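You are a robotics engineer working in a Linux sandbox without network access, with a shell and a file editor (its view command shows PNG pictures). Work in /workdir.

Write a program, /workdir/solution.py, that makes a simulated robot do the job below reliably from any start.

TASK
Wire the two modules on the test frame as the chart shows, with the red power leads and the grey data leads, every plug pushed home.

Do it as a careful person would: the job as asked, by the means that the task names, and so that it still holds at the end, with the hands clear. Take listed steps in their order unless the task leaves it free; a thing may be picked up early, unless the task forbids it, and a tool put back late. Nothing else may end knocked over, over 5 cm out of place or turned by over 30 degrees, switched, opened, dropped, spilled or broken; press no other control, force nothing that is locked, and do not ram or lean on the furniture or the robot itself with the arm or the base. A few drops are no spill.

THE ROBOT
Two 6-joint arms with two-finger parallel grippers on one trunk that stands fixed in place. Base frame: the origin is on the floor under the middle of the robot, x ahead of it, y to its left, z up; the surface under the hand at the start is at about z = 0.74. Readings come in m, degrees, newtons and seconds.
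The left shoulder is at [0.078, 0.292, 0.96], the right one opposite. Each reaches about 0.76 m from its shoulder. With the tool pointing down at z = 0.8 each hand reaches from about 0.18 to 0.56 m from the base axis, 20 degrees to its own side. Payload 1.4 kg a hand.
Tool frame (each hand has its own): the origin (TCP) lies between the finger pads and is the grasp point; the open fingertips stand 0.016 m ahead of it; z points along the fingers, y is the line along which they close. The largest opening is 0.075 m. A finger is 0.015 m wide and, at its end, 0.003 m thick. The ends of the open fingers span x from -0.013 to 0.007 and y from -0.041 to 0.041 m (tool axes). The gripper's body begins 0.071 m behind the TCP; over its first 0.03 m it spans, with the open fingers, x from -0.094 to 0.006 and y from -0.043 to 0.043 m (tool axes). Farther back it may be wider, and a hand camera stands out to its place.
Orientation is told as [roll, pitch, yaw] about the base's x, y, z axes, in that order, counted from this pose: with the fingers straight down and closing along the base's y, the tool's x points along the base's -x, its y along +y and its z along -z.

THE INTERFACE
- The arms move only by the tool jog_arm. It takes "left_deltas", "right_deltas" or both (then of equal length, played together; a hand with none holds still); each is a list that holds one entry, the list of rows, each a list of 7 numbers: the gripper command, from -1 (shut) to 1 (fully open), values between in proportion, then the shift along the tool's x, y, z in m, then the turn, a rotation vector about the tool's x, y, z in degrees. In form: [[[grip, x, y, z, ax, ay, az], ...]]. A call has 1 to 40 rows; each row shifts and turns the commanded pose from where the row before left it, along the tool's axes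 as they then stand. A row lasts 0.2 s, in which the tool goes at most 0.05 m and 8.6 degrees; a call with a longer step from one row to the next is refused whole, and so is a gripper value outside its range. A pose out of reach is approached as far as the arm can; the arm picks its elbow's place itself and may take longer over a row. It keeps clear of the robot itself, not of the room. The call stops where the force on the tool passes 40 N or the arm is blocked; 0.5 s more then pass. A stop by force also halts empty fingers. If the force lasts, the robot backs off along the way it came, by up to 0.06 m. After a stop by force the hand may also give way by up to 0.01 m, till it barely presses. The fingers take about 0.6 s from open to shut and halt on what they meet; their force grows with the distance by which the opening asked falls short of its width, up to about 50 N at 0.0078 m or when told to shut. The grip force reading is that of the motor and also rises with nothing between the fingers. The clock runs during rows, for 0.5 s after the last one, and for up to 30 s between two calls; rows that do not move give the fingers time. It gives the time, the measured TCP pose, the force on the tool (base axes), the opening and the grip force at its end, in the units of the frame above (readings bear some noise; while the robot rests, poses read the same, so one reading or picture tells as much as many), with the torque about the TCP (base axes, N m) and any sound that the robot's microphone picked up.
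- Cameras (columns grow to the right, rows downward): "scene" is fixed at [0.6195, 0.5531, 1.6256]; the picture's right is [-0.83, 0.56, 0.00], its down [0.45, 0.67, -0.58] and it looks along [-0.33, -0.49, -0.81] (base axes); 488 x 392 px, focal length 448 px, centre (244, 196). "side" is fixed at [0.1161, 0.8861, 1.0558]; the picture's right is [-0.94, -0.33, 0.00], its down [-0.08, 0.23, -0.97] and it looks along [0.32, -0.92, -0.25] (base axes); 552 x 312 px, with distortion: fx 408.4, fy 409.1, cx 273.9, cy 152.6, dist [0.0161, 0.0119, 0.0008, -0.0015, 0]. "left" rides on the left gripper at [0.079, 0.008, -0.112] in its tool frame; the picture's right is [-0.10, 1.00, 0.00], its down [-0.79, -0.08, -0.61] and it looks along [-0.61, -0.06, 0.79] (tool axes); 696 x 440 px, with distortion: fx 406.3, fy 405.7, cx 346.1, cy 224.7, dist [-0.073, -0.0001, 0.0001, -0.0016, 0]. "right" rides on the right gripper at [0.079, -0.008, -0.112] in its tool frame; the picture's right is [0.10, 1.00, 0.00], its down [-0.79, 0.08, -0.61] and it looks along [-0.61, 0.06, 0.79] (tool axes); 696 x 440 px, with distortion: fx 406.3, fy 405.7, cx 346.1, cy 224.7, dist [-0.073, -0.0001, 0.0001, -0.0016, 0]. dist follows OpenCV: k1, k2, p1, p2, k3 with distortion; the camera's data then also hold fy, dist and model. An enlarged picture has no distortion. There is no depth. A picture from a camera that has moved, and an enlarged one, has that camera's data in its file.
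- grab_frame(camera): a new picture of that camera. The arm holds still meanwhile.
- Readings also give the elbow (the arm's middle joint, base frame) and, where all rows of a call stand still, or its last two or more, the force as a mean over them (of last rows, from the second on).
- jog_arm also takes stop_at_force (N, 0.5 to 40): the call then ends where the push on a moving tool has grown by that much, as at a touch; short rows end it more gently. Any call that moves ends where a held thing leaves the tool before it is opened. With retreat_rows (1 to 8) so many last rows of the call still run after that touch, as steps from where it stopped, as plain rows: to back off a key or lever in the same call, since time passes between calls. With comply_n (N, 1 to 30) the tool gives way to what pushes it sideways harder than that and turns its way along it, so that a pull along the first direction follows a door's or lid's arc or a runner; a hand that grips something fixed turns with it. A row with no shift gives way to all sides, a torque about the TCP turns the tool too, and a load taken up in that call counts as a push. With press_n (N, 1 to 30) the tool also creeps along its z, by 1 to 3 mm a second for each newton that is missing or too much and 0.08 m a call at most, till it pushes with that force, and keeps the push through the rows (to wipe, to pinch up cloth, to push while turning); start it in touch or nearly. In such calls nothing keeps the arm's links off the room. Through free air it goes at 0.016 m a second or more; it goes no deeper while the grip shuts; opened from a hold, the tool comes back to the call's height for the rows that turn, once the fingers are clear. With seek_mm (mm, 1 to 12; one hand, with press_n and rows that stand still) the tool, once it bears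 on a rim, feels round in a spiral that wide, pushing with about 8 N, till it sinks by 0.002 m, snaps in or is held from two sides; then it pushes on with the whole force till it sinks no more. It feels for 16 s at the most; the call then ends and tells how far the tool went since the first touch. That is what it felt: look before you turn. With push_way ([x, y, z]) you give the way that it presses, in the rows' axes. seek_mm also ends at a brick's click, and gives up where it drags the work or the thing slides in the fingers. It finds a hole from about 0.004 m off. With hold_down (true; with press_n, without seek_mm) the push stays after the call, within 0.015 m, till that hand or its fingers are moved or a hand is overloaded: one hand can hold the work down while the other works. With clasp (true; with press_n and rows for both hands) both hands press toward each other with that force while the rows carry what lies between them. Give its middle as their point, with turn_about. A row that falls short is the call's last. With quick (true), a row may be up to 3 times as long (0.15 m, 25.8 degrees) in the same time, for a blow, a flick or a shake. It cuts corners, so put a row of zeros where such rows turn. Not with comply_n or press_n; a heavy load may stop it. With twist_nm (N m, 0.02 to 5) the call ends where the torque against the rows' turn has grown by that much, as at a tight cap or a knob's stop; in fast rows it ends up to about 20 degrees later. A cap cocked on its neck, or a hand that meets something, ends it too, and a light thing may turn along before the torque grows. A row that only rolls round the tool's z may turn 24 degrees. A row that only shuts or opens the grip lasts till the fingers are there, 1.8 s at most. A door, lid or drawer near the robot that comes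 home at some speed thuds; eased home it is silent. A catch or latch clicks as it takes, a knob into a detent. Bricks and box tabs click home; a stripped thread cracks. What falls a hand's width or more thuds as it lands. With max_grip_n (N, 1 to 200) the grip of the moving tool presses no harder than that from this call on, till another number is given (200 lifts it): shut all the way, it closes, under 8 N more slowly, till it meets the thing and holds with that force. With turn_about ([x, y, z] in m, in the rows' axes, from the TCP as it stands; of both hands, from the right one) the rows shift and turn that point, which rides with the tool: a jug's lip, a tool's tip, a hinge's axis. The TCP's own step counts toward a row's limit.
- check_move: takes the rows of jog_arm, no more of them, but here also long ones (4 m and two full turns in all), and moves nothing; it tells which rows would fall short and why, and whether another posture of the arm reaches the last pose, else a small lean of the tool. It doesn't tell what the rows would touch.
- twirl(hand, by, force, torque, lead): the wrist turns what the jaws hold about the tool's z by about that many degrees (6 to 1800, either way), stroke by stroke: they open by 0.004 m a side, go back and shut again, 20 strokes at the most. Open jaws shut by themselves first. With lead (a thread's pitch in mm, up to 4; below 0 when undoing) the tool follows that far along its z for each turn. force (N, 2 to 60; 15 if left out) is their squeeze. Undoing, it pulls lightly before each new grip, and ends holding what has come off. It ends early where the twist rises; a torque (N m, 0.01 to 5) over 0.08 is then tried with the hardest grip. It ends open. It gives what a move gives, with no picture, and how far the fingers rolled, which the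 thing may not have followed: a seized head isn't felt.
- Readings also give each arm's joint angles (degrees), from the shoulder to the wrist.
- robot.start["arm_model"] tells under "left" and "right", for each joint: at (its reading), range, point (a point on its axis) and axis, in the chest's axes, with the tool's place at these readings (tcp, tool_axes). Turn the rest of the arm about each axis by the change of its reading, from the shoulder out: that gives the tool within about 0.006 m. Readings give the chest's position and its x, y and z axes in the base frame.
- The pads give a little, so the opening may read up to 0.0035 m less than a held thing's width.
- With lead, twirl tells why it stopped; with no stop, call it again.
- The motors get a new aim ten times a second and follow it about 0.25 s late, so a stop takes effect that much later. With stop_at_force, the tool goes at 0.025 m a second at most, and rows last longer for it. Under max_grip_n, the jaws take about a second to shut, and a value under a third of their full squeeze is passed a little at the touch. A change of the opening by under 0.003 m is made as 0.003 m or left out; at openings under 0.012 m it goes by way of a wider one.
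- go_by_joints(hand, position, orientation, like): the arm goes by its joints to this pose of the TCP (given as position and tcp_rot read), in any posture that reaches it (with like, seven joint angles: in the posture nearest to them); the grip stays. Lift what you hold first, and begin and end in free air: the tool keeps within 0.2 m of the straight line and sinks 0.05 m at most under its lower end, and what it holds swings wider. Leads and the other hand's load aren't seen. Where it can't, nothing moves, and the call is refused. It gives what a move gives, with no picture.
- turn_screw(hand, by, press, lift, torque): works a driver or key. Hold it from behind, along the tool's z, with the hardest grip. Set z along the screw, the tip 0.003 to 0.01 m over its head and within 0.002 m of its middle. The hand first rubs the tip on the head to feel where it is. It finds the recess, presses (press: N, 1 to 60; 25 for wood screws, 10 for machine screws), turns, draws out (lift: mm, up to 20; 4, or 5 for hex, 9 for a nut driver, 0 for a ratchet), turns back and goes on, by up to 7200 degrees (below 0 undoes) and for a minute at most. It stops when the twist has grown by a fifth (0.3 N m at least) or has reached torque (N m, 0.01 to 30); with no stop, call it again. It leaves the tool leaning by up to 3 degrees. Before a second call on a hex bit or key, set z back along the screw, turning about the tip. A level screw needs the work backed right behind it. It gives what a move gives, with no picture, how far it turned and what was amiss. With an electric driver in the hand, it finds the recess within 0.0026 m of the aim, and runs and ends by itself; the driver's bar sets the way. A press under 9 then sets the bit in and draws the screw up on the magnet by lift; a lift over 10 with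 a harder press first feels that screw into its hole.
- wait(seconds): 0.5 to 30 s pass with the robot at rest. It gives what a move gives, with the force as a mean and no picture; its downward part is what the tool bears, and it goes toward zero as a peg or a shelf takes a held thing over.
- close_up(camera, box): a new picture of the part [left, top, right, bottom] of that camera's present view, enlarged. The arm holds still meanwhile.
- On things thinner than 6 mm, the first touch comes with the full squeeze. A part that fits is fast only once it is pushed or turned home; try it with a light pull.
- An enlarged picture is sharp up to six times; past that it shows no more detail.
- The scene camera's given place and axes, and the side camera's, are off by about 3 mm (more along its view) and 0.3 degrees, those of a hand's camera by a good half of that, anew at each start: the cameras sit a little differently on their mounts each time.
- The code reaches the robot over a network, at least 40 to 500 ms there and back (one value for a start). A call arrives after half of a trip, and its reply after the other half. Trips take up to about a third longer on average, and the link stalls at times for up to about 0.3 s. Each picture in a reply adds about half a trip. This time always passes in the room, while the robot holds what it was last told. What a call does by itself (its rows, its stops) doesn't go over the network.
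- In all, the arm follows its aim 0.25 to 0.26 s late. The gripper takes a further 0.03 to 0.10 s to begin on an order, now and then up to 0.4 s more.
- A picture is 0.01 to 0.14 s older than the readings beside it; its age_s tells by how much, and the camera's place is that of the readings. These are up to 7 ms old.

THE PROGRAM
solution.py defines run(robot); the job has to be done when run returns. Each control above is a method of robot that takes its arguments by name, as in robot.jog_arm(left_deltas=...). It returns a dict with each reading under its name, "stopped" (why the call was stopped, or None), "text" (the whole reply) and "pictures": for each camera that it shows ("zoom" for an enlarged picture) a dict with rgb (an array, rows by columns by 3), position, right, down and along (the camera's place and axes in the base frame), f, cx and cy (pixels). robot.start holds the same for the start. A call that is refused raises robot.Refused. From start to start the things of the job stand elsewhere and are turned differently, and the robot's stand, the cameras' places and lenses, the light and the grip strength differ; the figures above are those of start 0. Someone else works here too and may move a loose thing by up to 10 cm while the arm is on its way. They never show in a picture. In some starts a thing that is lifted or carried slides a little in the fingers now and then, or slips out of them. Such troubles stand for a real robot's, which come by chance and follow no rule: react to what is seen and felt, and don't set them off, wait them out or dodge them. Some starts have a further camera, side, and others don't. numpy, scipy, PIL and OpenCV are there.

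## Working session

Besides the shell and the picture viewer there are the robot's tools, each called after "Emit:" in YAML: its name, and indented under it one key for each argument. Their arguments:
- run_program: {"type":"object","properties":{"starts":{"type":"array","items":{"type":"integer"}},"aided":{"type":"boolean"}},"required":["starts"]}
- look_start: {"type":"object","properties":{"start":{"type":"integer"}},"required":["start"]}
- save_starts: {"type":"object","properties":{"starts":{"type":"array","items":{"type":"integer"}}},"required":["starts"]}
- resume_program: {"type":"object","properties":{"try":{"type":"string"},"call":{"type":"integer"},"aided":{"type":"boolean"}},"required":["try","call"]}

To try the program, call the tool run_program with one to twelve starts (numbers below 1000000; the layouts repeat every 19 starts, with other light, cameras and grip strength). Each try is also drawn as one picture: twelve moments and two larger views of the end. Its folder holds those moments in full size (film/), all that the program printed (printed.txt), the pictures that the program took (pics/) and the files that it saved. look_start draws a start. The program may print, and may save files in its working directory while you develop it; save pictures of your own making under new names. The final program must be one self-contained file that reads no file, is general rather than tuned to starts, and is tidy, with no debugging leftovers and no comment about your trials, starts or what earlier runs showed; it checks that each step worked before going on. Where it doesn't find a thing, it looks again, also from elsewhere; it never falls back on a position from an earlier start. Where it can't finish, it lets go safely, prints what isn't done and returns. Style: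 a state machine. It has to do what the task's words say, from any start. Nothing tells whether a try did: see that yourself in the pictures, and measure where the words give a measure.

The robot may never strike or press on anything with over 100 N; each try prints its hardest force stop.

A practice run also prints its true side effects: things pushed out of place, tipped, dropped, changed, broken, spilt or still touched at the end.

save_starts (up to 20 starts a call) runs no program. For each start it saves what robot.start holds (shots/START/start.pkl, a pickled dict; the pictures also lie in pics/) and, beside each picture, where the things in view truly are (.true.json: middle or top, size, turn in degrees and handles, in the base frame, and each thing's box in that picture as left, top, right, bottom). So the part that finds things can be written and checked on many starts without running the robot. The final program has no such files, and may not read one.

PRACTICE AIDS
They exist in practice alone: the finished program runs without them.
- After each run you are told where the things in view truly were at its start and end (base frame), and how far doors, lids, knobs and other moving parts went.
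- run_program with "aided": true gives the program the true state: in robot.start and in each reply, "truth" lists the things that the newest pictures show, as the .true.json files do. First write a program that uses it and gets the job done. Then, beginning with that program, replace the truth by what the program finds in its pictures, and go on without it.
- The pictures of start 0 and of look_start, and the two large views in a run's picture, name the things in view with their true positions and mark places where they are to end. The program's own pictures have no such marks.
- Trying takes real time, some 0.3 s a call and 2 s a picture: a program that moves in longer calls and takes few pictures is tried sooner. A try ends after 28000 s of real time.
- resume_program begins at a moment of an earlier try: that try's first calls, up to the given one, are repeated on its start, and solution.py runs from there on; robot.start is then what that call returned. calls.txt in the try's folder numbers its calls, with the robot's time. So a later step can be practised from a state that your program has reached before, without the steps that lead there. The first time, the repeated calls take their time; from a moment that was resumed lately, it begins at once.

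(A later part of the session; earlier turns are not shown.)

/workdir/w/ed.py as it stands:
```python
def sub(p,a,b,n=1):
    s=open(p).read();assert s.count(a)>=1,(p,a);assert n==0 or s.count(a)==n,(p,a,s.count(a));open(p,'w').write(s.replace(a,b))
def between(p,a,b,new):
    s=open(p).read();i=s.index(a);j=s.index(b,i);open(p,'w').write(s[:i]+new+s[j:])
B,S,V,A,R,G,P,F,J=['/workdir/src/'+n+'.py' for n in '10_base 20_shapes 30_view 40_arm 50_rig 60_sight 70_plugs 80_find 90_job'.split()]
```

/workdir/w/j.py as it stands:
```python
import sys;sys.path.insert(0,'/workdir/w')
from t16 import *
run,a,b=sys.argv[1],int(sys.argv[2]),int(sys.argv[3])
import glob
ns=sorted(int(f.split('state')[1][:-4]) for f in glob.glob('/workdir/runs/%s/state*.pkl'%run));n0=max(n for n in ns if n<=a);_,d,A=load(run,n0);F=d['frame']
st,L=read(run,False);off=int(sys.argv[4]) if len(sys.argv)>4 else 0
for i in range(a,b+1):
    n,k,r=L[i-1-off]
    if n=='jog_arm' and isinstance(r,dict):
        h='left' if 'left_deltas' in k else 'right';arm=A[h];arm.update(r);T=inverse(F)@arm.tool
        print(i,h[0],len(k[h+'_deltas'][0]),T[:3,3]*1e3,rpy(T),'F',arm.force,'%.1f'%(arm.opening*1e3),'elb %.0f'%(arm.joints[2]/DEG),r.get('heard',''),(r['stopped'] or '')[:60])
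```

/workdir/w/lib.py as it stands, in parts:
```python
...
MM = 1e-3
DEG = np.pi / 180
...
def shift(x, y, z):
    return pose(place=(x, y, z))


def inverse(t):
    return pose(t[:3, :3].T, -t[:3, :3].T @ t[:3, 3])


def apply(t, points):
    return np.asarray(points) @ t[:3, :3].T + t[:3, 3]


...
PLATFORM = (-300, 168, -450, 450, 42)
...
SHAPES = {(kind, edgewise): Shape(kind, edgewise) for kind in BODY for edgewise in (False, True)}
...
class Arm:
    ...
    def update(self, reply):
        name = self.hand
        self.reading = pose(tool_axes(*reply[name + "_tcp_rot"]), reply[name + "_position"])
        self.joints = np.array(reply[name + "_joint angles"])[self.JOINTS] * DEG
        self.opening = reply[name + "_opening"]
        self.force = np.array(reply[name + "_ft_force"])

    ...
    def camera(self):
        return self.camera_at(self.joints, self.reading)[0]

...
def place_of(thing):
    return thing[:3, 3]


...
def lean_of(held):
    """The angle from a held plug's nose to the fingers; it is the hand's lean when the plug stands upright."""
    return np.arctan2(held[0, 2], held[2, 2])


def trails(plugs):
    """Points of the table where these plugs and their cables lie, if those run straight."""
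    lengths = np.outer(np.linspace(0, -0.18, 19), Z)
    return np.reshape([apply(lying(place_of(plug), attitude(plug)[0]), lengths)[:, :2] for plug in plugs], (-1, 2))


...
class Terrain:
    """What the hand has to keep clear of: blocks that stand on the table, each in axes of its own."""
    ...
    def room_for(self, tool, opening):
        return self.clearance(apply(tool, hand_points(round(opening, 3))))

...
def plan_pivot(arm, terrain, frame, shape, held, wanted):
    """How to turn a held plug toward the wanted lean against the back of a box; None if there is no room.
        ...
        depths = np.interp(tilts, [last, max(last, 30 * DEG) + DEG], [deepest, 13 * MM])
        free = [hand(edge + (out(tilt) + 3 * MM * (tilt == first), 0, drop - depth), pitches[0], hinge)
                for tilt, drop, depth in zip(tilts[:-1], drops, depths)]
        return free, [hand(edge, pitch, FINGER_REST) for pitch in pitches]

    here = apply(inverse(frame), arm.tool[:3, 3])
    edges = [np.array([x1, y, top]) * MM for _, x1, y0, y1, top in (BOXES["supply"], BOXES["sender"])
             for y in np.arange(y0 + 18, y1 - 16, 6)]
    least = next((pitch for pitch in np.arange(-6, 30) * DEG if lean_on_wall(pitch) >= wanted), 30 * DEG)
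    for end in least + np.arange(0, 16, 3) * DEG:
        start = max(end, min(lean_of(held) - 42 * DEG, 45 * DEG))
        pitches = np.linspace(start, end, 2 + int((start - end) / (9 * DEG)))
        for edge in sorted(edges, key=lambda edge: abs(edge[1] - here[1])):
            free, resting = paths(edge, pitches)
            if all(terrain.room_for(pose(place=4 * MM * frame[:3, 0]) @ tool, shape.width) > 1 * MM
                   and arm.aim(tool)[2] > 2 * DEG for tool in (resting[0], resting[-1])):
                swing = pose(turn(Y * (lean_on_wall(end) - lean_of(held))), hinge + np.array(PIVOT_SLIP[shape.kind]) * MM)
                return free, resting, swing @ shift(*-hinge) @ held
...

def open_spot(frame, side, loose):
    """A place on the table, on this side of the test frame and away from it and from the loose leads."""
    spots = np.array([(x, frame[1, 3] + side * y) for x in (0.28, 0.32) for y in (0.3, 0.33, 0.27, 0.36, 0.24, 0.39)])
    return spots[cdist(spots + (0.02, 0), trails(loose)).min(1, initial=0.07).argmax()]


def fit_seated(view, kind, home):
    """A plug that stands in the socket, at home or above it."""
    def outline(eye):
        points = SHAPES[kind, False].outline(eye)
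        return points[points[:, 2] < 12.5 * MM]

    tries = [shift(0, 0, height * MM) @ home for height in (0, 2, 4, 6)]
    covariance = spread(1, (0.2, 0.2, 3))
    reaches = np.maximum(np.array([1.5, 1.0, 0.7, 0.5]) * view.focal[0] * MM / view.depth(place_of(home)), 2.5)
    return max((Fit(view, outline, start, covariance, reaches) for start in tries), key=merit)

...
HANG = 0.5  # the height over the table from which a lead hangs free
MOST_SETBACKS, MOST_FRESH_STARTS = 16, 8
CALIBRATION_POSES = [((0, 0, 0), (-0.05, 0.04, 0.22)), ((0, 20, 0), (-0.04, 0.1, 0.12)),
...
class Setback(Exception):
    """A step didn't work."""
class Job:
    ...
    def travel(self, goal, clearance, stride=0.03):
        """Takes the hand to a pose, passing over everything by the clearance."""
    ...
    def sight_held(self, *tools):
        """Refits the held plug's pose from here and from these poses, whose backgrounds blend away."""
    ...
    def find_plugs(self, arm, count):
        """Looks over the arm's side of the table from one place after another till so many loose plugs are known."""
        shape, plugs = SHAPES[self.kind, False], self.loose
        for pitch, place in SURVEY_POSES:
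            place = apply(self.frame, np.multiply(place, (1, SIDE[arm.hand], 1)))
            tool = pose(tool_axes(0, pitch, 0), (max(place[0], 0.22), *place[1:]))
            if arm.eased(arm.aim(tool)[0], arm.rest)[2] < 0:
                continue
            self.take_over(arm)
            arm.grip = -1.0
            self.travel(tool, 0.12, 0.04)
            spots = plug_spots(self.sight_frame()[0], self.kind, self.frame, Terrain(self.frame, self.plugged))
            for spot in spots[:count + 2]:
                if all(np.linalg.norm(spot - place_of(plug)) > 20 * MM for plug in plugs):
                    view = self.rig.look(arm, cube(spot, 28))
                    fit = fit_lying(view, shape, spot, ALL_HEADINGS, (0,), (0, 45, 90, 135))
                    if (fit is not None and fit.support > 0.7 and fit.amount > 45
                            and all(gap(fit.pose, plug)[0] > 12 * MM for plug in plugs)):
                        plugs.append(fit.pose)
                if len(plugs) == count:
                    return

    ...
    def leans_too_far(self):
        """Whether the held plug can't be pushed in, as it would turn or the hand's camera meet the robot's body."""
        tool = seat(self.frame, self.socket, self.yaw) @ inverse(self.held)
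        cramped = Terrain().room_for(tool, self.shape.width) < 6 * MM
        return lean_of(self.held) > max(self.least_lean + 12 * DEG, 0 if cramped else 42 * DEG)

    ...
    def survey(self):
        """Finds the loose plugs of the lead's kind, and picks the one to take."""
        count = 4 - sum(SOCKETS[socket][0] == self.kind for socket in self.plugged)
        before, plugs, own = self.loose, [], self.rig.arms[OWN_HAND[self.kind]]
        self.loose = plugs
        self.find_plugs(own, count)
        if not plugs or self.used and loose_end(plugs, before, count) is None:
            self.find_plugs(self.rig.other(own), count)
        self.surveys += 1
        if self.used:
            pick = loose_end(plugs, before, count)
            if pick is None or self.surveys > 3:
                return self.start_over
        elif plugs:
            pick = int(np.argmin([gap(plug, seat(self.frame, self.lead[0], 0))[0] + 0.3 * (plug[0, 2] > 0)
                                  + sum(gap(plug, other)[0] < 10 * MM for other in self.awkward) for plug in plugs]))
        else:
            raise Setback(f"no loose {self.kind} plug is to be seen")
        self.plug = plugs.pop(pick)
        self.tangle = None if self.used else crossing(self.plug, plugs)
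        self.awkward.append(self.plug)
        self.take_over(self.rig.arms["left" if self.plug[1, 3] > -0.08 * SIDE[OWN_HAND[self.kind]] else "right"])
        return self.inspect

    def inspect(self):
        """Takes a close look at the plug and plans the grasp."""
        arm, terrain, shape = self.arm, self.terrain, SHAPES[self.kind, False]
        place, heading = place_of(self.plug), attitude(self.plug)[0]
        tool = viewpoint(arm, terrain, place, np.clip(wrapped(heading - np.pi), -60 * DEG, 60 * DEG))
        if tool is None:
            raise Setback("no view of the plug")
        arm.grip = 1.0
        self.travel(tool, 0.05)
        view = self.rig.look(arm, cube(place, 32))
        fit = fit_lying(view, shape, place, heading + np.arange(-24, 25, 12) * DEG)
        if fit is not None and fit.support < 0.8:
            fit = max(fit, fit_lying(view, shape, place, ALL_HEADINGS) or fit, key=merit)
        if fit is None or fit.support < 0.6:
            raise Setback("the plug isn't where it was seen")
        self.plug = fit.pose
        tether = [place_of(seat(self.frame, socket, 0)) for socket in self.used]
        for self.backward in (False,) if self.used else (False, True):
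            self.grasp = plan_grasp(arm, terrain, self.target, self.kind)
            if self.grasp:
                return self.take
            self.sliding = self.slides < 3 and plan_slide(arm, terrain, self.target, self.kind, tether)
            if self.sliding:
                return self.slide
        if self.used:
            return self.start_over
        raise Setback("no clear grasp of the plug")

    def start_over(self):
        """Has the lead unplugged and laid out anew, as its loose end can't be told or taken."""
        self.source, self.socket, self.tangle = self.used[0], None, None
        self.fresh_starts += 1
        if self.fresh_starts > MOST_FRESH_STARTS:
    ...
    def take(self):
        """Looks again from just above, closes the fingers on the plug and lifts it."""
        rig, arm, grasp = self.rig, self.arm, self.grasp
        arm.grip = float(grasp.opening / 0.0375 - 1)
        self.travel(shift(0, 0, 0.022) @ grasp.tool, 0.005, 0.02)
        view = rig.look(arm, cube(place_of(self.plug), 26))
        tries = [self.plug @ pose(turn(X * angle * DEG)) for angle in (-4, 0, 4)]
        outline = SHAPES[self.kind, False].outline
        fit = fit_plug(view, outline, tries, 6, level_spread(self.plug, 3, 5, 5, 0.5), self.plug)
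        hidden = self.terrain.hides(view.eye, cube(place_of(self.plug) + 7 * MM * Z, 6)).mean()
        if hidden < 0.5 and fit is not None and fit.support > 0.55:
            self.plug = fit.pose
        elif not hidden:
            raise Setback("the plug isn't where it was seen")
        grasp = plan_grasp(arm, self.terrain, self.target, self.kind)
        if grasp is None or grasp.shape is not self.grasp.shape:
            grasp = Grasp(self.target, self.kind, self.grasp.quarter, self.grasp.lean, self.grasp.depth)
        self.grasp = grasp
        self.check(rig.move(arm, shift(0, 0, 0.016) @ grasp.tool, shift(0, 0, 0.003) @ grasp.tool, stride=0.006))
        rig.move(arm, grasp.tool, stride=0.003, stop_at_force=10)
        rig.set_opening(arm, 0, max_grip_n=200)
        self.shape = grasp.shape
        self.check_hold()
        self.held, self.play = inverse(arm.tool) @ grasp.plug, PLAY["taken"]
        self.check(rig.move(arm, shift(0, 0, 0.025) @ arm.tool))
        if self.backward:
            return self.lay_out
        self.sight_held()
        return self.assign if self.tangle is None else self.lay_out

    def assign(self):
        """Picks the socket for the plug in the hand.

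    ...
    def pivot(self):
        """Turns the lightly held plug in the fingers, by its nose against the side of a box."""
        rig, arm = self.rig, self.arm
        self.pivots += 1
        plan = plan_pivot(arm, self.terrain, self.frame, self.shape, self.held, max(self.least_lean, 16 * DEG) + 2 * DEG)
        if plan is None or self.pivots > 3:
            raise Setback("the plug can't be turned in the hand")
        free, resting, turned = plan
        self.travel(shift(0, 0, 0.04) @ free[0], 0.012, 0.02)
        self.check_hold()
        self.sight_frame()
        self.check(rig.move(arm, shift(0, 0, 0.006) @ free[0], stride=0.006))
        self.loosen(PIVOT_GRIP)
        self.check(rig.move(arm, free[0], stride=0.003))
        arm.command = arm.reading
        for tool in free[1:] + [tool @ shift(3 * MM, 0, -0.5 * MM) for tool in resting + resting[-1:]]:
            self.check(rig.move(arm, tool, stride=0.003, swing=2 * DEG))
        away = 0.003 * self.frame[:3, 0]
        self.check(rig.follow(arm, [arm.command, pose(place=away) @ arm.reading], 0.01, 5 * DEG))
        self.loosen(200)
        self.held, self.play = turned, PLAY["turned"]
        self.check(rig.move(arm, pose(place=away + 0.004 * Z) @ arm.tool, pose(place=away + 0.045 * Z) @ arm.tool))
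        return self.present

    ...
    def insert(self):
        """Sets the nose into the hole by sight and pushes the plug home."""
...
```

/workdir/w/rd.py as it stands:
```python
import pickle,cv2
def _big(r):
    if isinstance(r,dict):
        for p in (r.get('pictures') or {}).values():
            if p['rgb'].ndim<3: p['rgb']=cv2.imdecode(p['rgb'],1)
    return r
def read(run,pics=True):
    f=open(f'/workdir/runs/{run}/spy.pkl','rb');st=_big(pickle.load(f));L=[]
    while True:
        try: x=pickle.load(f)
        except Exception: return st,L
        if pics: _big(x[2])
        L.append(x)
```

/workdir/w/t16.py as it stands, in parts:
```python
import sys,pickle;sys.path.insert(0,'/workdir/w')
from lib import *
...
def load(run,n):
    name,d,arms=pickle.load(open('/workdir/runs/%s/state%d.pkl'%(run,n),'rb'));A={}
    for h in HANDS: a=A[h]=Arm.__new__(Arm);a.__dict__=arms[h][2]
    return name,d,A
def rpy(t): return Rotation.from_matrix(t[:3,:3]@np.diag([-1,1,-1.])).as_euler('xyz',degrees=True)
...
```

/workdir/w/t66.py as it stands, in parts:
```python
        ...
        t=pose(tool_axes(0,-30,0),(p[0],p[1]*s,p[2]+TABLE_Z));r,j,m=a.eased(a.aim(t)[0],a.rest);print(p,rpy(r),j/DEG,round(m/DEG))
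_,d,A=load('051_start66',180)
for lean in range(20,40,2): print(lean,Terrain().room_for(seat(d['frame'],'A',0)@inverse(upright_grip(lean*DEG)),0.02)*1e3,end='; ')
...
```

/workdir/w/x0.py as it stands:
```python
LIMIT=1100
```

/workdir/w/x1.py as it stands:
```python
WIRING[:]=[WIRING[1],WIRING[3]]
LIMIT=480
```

```bash
cd /workdir && cat > w/t67.py <<'E'
import sys;sys.path.insert(0,'/workdir/w')
from t16 import *
for run,n in (('052_start58',130),('052_start58',152),('052_start58',242),('052_start58',587)):
    _,d,A=load(run,n);a=A['right'];sh=SHAPES[d['shape'][1:]]
    T=Terrain(d['frame'],d['plugged'],d['loose'])
    free,rest,turned=plan_pivot(a,T,d['frame'],sh,d['held'],max(d['least_lean'],16*DEG)+2*DEG)
    print(n,d['socket'],d['least_lean']/DEG,lean_of(d['held'])/DEG,'->',lean_of(turned)/DEG,turned[:3,3]*1e3,len(free),[rpy(t)[1].round() for t in rest],apply(inverse(d['frame']),rest[0][:3,3])*1e3)
E
python3 w/t67.py; grep -n "body" runs/051_start66/log.txt | head -3; python3 - <<'E'
import sys;sys.path.insert(0,'/workdir/w')
from t16 import *
for run,a,b in (('051_start66',223,254),('051_start66',768,794)):
    st,L=read(run,False)
    for i in range(a,b):
        t=L[i][2].get('text','') if isinstance(L[i][2],dict) else L[i][2]
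        if 'meet' in t: print(run,i+1,t[t.index('meet')-80:][:200])
E
w/m 4 0.45 runs/052_start58/v{144,148,151,162,166,169,180,187}.jpg 2>&1 | tail -1; ls runs/052_start58/v1[4-8]*
```

```text
130 X 6.0 59.28190309362589 -> 18.31249341292227 [-2.4 -0.1 16.8] 4 [np.float64(-17.0), np.float64(-9.0), np.float64(0.0)] [  24.3 -134.5   45.2]
152 X 6.0 30.274165981758593 -> 23.483057512029536 [-5.9 -0.2 16.5] 1 [np.float64(6.0), np.float64(6.0)] [ 28.5 -68.5  43.4]
242 X 6.0 24.72014568111182 -> 21.076029127111823 [-5.4 -0.1 17.9] 1 [np.float64(6.0), np.float64(6.0)] [ 28.5 -68.5  43.4]
587 X 6.0 67.3413335185792 -> 18.614594968128568 [-2.8 -0.1 15.3] 4 [np.float64(-25.0), np.float64(-17.0), np.float64(-8.0), np.float64(1.0)] [ 22.7 -92.5  45.4]
051_start66 250 and out of reach, approached as far as the arm can: row 2 (row 2: the arm would meet the robot's body; short by 0.006 m and 1.0 degrees)
right_position: [0.2187, -0.3373, 1.0219]
right_tcp_rot: [-0.5,
051_start66 790 and out of reach, approached as far as the arm can: row 2 (row 2: the arm would meet the robot's body; short by 0.011 m and 3.0 degrees)
right_position: [0.2182, -0.3375, 1.0231]
right_tcp_rot: [-0.3,
ValueError: max() iterable argument is empty
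runs/052_start58/v147.jpg
runs/052_start58/v152.jpg
runs/052_start58/v154.jpg
runs/052_start58/v165.jpg
runs/052_start58/v170.jpg
runs/052_start58/v172.jpg
runs/052_start58/v183.jpg
runs/052_start58/v188.jpg
runs/052_start58/v189s.jpg
```

```bash
cd /workdir && cat > w/t68.py <<'E'
import sys,glob,re,os;sys.path.insert(0,'/workdir/w')
from t16 import *
T=Terrain()
for run in sorted(glob.glob('/workdir/runs/05[12]_start*')):
    run=os.path.basename(run);st,L=read(run,False)
    states=sorted(int(re.findall(r'state(\d+)',f)[0]) for f in glob.glob('/workdir/runs/'+run+'/state*.pkl'))
    for i,(name,k,rep) in enumerate(L):
        if name!='jog_arm' or not isinstance(rep,dict): continue
        t=rep.get('text','')
        if "robot's body" in t:
            n,d,A=load(run,max(s for s in states if s<=i));hand='left' if 'left_deltas' in k else 'right';a=A[hand];a.update(rep)
            print(run,i+1,n,hand,'reading room %.0f true room %.0f'%(T.room_for(a.reading,a.opening)*1e3,T.room_for(a.tool,a.opening)*1e3),rpy(a.reading),a.reading[:3,3]*1e3,re.findall(r"row \d+: the arm would meet the robot's body; short by ([\d.]+)",t),len(k[hand+'_deltas'][0]))
E
python3 w/t68.py | cut -c1-190 | awk 'NR<=70'
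```

```text
051_start66 250 insert left reading room -4 true room 2 [ -1.6 -30.5   1.1] [310.  101.3 802.6] ['0.006'] 6
051_start66 289 feel left reading room -13 true room -9 [ -3.9 -35.2   3.2] [291.5 101.1 826.9] ['0.004'] 12
051_start66 301 feel left reading room -14 true room -6 [ -3.7 -33.2   3.4] [294.  101.5 820.7] ['0.004'] 12
051_start66 335 slide left reading room 9 true room 13 [-2.3 -7.1  1.5] [196.2 196.7 784.5] ['0.003'] 3
051_start66 336 slide left reading room 9 true room 13 [-2.2 -7.1  1.5] [196.2 196.7 784.5] ['0.004'] 4
051_start66 337 slide left reading room 9 true room 12 [-2.2 -7.1  1.5] [196.2 196.4 783.8] ['0.0'] 3
051_start66 790 insert left reading room -6 true room -1 [ -4.3 -29.3   3. ] [299.8   6.2 811.4] ['0.011'] 4
051_start66 941 feel left reading room -12 true room -4 [ -4.6 -37.    2.7] [295.9   3.7 830. ] ['0.003'] 12
051_start66 953 feel left reading room -14 true room -5 [ -5.5 -38.1   4.2] [293.7   1.5 833.5] ['0.004'] 12
051_start66 964 feel left reading room -14 true room -4 [ -5.6 -39.6   4.7] [294.7   2.6 836.7] ['0.003'] 6
051_start66 965 feel left reading room -14 true room -4 [ -5.6 -39.6   4.7] [294.7   2.7 836.7] ['0.005'] 12
051_start66 977 feel left reading room -16 true room -6 [ -5.6 -38.4   4.2] [293.    1.5 832.6] ['0.003'] 12
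052_start58 923 pivot left reading room -10 true room 3 [ -5.9 -49.2   3.5] [333.7 -39.2 806.8] ['0.003'] 5
052_start66 250 slide left reading room -10 true room -8 [-7.7 -9.1  3. ] [200.6 151.  772.7] ['0.004'] 5
052_start66 251 slide left reading room -10 true room -8 [-7.7 -9.1  3.1] [200.5 151.2 772.6] ['0.004'] 2
```

```bash
cd /workdir && python3 - <<'E'
import sys;sys.path.insert(0,'/workdir/w')
from ed import *
sub(J,'self.shape.width) < 6 * MM\n','self.shape.width) < 4 * MM\n')
sub(J,'''        self.pivots += 1
        plan = plan_pivot(arm, self.terrain, self.frame, self.shape, self.held, max(self.least_lean, 16 * DEG) + 2 * DEG)
''','''        wanted = max(self.least_lean, 16 * DEG) + (2 - 7 * self.pivots) * DEG  # further after one that fell short
        plan = plan_pivot(arm, self.terrain, self.frame, self.shape, self.held, wanted)
        self.pivots += 1
''')
sub(P,'np.arange(-6, 30) * DEG if','np.arange(-18, 30) * DEG if')
sub(P,'least + np.arange(0, 16, 3) * DEG','least + np.arange(0, 22, 3) * DEG')
E
echo "LIMIT=60" > w/x1.py; EXTRA=w/x1.py w/b 052 152; w/m 4 0.45 runs/052_start70/v{386,387,395,407,415}.jpg runs/052_start70/v38*s.jpg runs/052_start70/v84*s.jpg runs/052_start60/v170.jpg 2>&1 | tail -1; sed -n '/^\[379\]/,/^\[396\]/p' runs/052_start70/log.txt | cut -c1-170; python3 w/j.py 052_start70 388 394
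```

```text
[379] choose left A
[379] survey left A
[381]   frame [-0.   0.  -0.1 -0.8 -0.8  0.2] 0.89 190 0.2s
[381]   spots [[11, 396], [-14, 363], [-36, 209]] 0.3s
[382]   plug [  7.9 396.7   7.2] [142.7   0.3  -1.6] 1.00 107 0.6s true p[ 3.6 -5.4 -1.2] yaw 143 tilt 90
[382]   plug [  8.  396.8   7.1] [142.7   0.2  -1.6] 1.00 107 0.1s true p[ 3.6 -5.4 -1.1] yaw 143 tilt 90
[383]   plug [-17.3 363.3   7.5] [142.7   0.3  -1.1] 1.00 108 0.6s true p[ 3.9 -6.1 -1.5] yaw 143 tilt 90
[383]   plug [-17.2 363.4   7.3] [142.7   0.3  -1.1] 1.00 108 0.1s true p[ 3.9 -6.1 -1.3] yaw 143 tilt 90
[384]   plug [-40.6 212.7  11.8] [165.2  -4.4  31.6] 0.93 105 0.5s true p[ 4.8 -6.5 -0.8] yaw 166 tilt 90
[384]   plug [-40.6 212.7  11.8] [165.2  -4.4  31.2] 0.93 106 0.1s true p[ 4.8 -6.5 -0.8] yaw 166 tilt 90
[384]   pick [-40.6 212.7  11.8] others [[8.0, 397.0], [-17.0, 363.0]]
[385] inspect left A
[387]   plug [-39.  213.1  11.1] [165.7  -3.   31.4] 0.99 109 0.5s true p[ 3.2 -6.9 -0.1] yaw 166 tilt 90
[387]   plug [-39.  213.1  11.1] [165.7  -3.   31.4] 0.99 109 0.1s true p[ 3.2 -6.9 -0.1] yaw 166 tilt 90
[387]   grasp None 0.0s
[387]   slide (array([23. , 19.3,  0. ]), array([ 0., -5.,  0.])) 0.0s
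[387] slide left A
[393] inspect left A
[395]   plug [-11.4 217.   21.3] [165.4   6.4  95.1] 0.33 35 0.4s true p[-24.5 -10.8 -10.3] yaw 166 tilt 90
[395]   plug [ -7.1 214.1  11.2] [164.5   3.   94.7] 0.31 32 0.1s true p[-28.8  -7.9  -0.2] yaw 166 tilt 90
[395]   plug [-11.3 216.7  19.8] [164.9   6.9  95.3] 0.33 36 1.3s true p[-24.6 -10.5  -8.8] yaw 166 tilt 90
[395]   plug [ -7.3 214.3  11.6] [164.3   1.4  94.7] 0.35 37 0.1s true p[-28.5  -8.   -0.6] yaw 166 tilt 90
[395] SETBACK the plug isn't where it was seen
[396] recover left A
388 l 6 [-38.4 214.6  51.2] [-0.2 -5.   0.1] F [-0.1 -0.7  1.2] 0.0 elb 110  
389 l 3 [-39.2 212.3  42.6] [ 0.2 -4.6  0.4] F [-1.9  0.3  0.3] 0.0 elb 110  
390 l 1 [-37.7 212.9  40. ] [ 0.3 -5.1  0.4] F [ 0.5 -0.5  1.4] 0.0 elb 111  
391 l 3 [-37.5 212.8  36.9] [ 0.3 -5.   0.4] F [ 0.4 -0.4  1.3] 0.0 elb 111  
392 l 7 [-14.1 233.7  29.7] [ 0.2 -5.4  0.4] F [-2.8  0.7  1.2] 0.0 elb 106  
393 l 5 [-14.3 232.6  48.4] [ 0.3 -5.2  0.2] F [ 0.7  0.6 -0.9] 0.0 elb 105  
394 l 6 [-29.3 237.7  77.7] [ -0.1  -0.4 -13.8] F [-2.2  0.7  0.7] 75.0 elb 102  
```

Emit:
resume_program:
  try: "052_start58"
  call: 152
  aided: true

```text
start 58: the program ran to its end; ended at 303 s after 61 calls; force stops 0; side effects: none; picture: runs/053_start58/film.png
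truly, at the start (base frame, m): red power lead middle [0.401, 0.383, 0.744]; power plug middle [0.306, 0.449, 0.746], turned -116.0 degrees; power plug middle [0.288, 0.411, 0.746], turned -113.0 degrees; red power lead middle [0.427, 0.318, 0.744]; power plug middle [0.315, 0.286, 0.746], turned -66.0 degrees; power plug middle [0.334, 0.25, 0.746], turned -62.0 degrees; grey data lead middle [0.308, -0.136, 0.745]; data plug middle [0.212, -0.069, 0.746], turned -95.0 degrees; data plug middle [0.208, -0.111, 0.746], turned -95.0 degrees; grey data lead middle [0.311, -0.211, 0.743]; data plug middle [0.192, -0.219, 0.746], turned -55.0 degrees; data plug middle [0.215, -0.254, 0.746], turned -55.0 degrees; wiring chart middle [0.66, 0.105, 0.873], turned -79.0 degrees; relay middle [0.305, 0.545, 0.752], turned -89.0 degrees
truly, at the end (base frame, m): red power lead middle [0.401, 0.383, 0.744]; power plug middle [0.306, 0.449, 0.746], turned -116.0 degrees; power plug middle [0.288, 0.411, 0.746], turned -113.0 degrees; red power lead middle [0.427, 0.318, 0.744]; power plug middle [0.315, 0.286, 0.746], turned -66.0 degrees; power plug middle [0.334, 0.25, 0.746], turned -62.0 degrees; grey data lead middle [0.362, -0.123, 0.794]; data plug middle [0.422, -0.09, 0.789], turned -91.0 degrees; data plug middle [0.322, -0.029, 0.787], turned -90.0 degrees; grey data lead middle [0.311, -0.213, 0.743]; data plug middle [0.192, -0.219, 0.746], turned -55.0 degrees; data plug middle [0.215, -0.254, 0.746], turned -55.0 degrees; relay middle [0.305, 0.545, 0.752], turned -89.0 degrees; fuse middle [0.225, 0.595, 0.752], turned -87.0 degrees; wiring chart middle [0.66, 0.105, 0.873], turned -79.0 degrees; hub board middle [0.385, 0.625, 0.75], turned -87.0 degrees
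```

View /workdir/w/a.png

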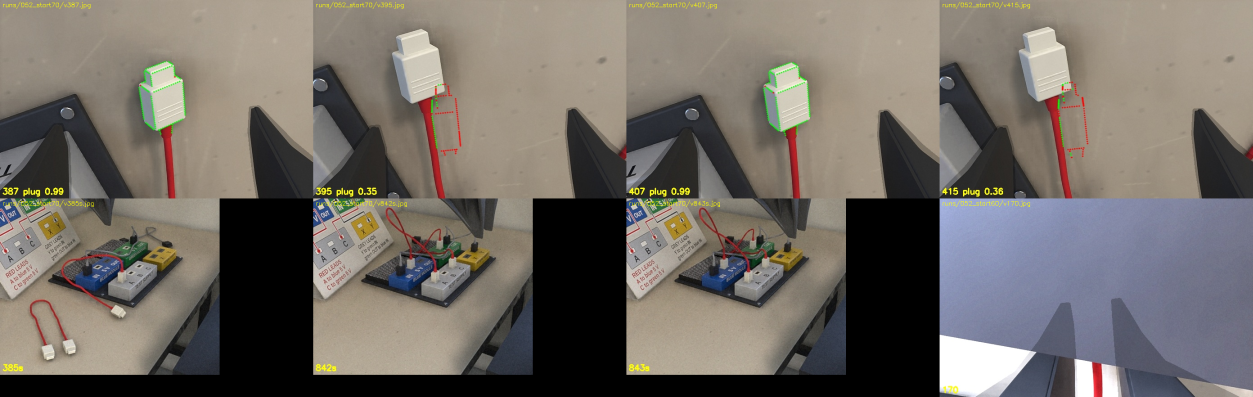

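```bash
cd /workdir && w/s 053; grep -a "pick\|\] survey\|start_over\|plug .* 0\.[789][0-9] \|plug .* 1.00" runs/052_start58/log.txt | sed -n '/^\[660\]/,/^\[1000\]/p' | awk '!s[$1]++' | cut -c1-140; w/m 4 0.6 runs/052_start58/v{671,733,806,854}s.jpg 2>&1 | tail -1; ls runs/052_start58/*s.jpg | tail -20
```

```text
== 053_start58 pv152 pr164 H26(-8,19) pv171 pr183 H22(-8,19) t6.6 * F-0.2 OK:X LIMIT END213
[660] survey left blue IN
[663]   plug [ 11.6 208.9   7. ] [-152.4   -0.1   -0.1] 0.94 109 0.8s true p[ 3.2  1.3 -1. ] yaw -152 tilt 90
[664]   plug [-15.6 408.2   7.1] [154.3   0.1  -1.2] 1.00 106 0.9s true p[ 3.1  1.2 -1.1] yaw 154 tilt 90
[665]   plug [-34.  370.7   7.2] [157.5   0.3  -1. ] 1.00 107 0.9s true p[ 3.5  0.7 -1.2] yaw 157 tilt 90
[666]   plug [ -6.7 244.5   6.2] [-156.5   -4.    -0.5] 0.95 104 0.9s true p[ 2.6  1.8 -0.2] yaw -156 tilt 90
[669]   plug [ 12.4 208.8   6.8] [-152.3   -2.8   -0. ] 0.99 108 0.6s true p[ 2.3  1.4 -0.8] yaw -152 tilt 90
[671]   plug [ 13.7 210.4   6. ] [-151.9    1.6   -0.3] 0.92 92 0.2s true p[ 1.1 -0.2 -0. ] yaw -152 tilt 90
[676]   plug [ 14.3 210.3  28.2] [-152.     0.5   -0.6] 0.93 81 0.3s true p[ 0.4 -0.1  0.8] yaw -152 tilt 90
[704]   plug [  3.4 122.6  76.3] [-15.3  87.7 165. ] 0.84 65 0.2s true p[ 1.  -0.4  0.7] yaw -180 tilt 1
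[723] survey left A
[726]   plug [ 56.4 370.6   8.8] [153.3   1.   90.5] 0.88 99 1.0s true p[3.1 0.4 1.2] yaw -117 tilt 89
[727]   plug [ -7.4 299.2   6.5] [135.4  -0.1  -0.8] 1.00 108 1.1s true p[ 3.5  0.1 -0.5] yaw 135 tilt 90
[728]   plug [ 45.5 347.4   9.8] [161.4  -0.6  90.1] 0.87 100 1.1s true p[3.9 0.7 0.2] yaw 71 tilt 91
[732]   pick [ 13.7 210.4   6. ] others [[56.0, 370.0], [-7.0, 299.0], [45.0, 347.0]]
[733] start_over right A
[752]   plug [  1.7 123.7  79.2] [-156.7   87.6   22.5] 0.72 48 0.3s true p[2.7 0.6 0.8] yaw -180 tilt 5
[769] survey left A
[772]   plug [ 34.6 320.9   9. ] [174.7  -8.4  -0.2] 0.97 101 1.0s true p[ 4.6  1.2 -1. ] yaw -6 tilt 96
[773]   plug [ 38.9 398.4   6.6] [111.9   5.1   1.9] 0.98 110 0.9s true p[ 2.7 -0.3  1.4] yaw 112 tilt 85
[805]   pick [ 13.7 210.4   6. ] others [[35.0, 321.0], [39.0, 398.0]]
[806] start_over right A
[825]   plug [  0.2 124.8  78.5] [-131.2   89.6   48.6] 0.85 55 0.3s true p[ 2.2 -0.6 -0.5] yaw -180 tilt 2
[844] survey left A
[847]   plug [ 34.6 320.7   8.9] [174.4  -8.2  -0.2] 0.98 102 1.0s true p[ 3.6  0.4 -0.9] yaw -6 tilt 96
[848]   plug [ 40.7 344.6   6.1] [149.1   1.6   0.7] 0.84 97 0.7s true p[ 3.6  0.5 -0.1] yaw -31 tilt 90
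[849]   plug [  4.5 295.    7.1] [133.6  -0.1   1.4] 0.99 107 0.9s true p[ 3.6  0.2 -0.1] yaw 133 tilt 90
[853]   pick [ 13.7 210.4   6. ] others [[35.0, 321.0], [41.0, 345.0], [5.0, 295.0]]
[854] start_over right A
[873]   plug [  1.8 122.3  79.6] [  28.    89.  -152.4] 0.92 61 0.2s true p[ 1.6 -0.1  0.4] yaw -180 tilt 1
[894] survey left A
[897]   plug [ 34.3 320.5   9.4] [174.9  -8.8  -0.3] 1.00 104 1.0s true p[ 3.9  0.6 -1.4] yaw -6 tilt 96
[898]   plug [ 40.8 394.4   6.9] [111.    5.6   0.5] 0.96 109 1.0s true p[ 2.7 -0.3  1.1] yaw 111 tilt 85
[901]   plug [ 39.5 346.    5.5] [151.1  -1.3  -2.4] 0.80 87 0.9s true p[ 3.8 -1.8  0.5] yaw -30 tilt 90
[904]   plug [ 40.9 394.3   7.6] [111.3   2.8   3.3] 0.94 99 0.6s true p[ 2.6 -0.2  0.4] yaw 111 tilt 85
[906]   plug [ 41.  394.7   7.6] [111.2   2.8   3.9] 0.97 105 0.2s true p[ 2.5 -0.6  0.4] yaw 111 tilt 85
[911]   plug [ 39.5 393.9  31.5] [110.8   3.1   4.3] 0.98 81 0.3s true p[ 3.1 -0.7 -0.5] yaw 111 tilt 85
[940]   plug [103.  -81.8  78.5] [-172.6   82.4    7.7] 0.95 65 0.3s true p[ 1.6 -0.4  1.5] yaw -180 tilt 9
[976]   plug [ 1.6 26.  77.7] [   0.4   89.5 -179.1] 0.91 63 0.2s true p[1.4 0.3 0.3] yaw 179 tilt 0
[997] survey left C
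[1000]   plug [ 34.5 320.2   9. ] [175.2  -8.4  -0.3] 0.98 103 0.8s true p[ 3.7  0.9 -1. ] yaw -5 tilt 96
runs/052_start58/v1035s.jpg
runs/052_start58/v1043s.jpg
runs/052_start58/v1102s.jpg
runs/052_start58/v121s.jpg
runs/052_start58/v189s.jpg
runs/052_start58/v212s.jpg
runs/052_start58/v279s.jpg
runs/052_start58/v297s.jpg
runs/052_start58/v366s.jpg
runs/052_start58/v423s.jpg
runs/052_start58/v471s.jpg
runs/052_start58/v480s.jpg
runs/052_start58/v494s.jpg
runs/052_start58/v560s.jpg
runs/052_start58/v578s.jpg
runs/052_start58/v667s.jpg
runs/052_start58/v733s.jpg
runs/052_start58/v806s.jpg
runs/052_start58/v854s.jpg
runs/052_start58/v902s.jpg
```

```bash
cd /workdir && w/m 3 0.62 runs/052_start58/v{667,733,806,854,902}s.jpg runs/052_start58/v771.jpg
```

```text
(no output)
```

View /workdir/w/a.png

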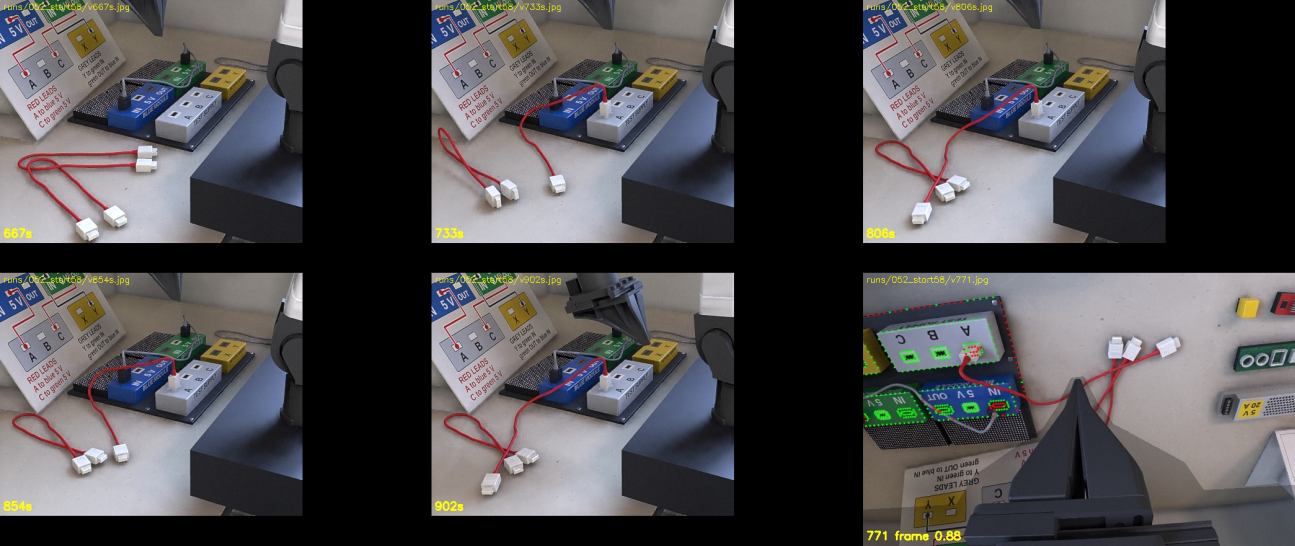

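```bash
cd /workdir && python3 - <<'E'
import sys;sys.path.insert(0,'/workdir/w')
from ed import *
between(F,'def open_spot','def fit_seated','''def open_spot(frame, side, loose):
    """Where to let a hanging plug down: on this side of the test frame, and short of the loose leads if there is room."""
    def score(spot):
        track = spot + np.outer((0, 0.03, 0.06, 0.09), (1, 0))
        plugs = cdist(track, trails(loose)[::19]).min(initial=0.05)
        return plugs + 0.3 * cdist(track, trails(loose)).min(initial=0.03) - 0.15 * abs(spot[1] - frame[1, 3] - 0.27 * side)

    return max((np.array([x, frame[1, 3] + side * y]) for x in (0.26, 0.3) for y in np.arange(0.23, 0.4, 0.02)), key=score)


''')
sub(J,'''            for spot in spots[:count + 2]:
                if all(np.linalg.norm(spot - place_of(plug)) > 20 * MM''','''            for spot in spots[:count + 3]:
                if all(np.linalg.norm(spot - place_of(plug)) > 17 * MM''')
sub(J,'self.surveys > 3','self.surveys > 2')
sub(J,'''        if tool is None:
            raise Setback("no view of the plug")
''','''        if tool is None:
            return self.pass_over
''')
sub(J,'''                return self.slide
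        if self.used:
            return self.start_over
        raise Setback("no clear grasp of the plug")
''','''                return self.slide
        return self.pass_over

    def pass_over(self):
        """Gives up on a plug that the hand can't get at."""
        if self.used:
            return self.start_over
        raise Setback("the hand can't get at the plug")
''')
sub(J,'''            return self.lay_out
        self.sight_held()
''','''            return self.lay_out
        hidden = (PLATFORM[1] + 15) * MM - arm.camera[0, 3]
        if hidden > 0:
            self.travel(shift(hidden, 0, 0.02) @ arm.tool, 0.01, 0.01)
        self.sight_held()
''')
sub(J,'MOST_SETBACKS, MOST_FRESH_STARTS = 16, 8','MOST_SETBACKS, MOST_FRESH_STARTS = 24, 10')
E
sed -n '/^\[148\]/,/^\[176\]/p' runs/052_start60/log.txt | cut -c1-150 | tail -14; echo "LIMIT=1400" > w/x0.py; EXTRA=w/x0.py w/b; python3 -c "import solution"
```

```text
[624]   frame [ 0.  -0.1  0.2  0.8  0.7 -0. ] 0.89 11 0.2s
[624]   seated fit [-1.3  0.8 -0.2 -0.1 -0.7 -1.2] 0.86
[624]   seated blue IN 0.0011502492852318857
[626]   frame [ 0.  -0.2  0.2  1.3  0.8  0.5] 0.89 52 0.3s
[626]   seated fit [-0.3  1.3 -0.7  0.  -0.  -0.9] 0.96
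[626]   seated C 0.0009340173545352437
[628]   frame [-0.   0.  -0.  -0.3  0.   0.2] 0.84 29 0.2s
[628]   seated fit [-0.   0.3 -0.7  0.  -0.  -0.2] 0.95
[628]   seated blue 5 V 0.000169429160286505
[630]   frame [-0.  -0.  -0.1 -0.3  0.   0.2] 0.90 37 0.2s
[630]   seated fit [ 0.2  1.5  0.5 -0.1  0.2 -0.8] 0.96
[630]   seated A 0.0008156780953543219
[630] choose left green IN
[630] finish left green IN
```

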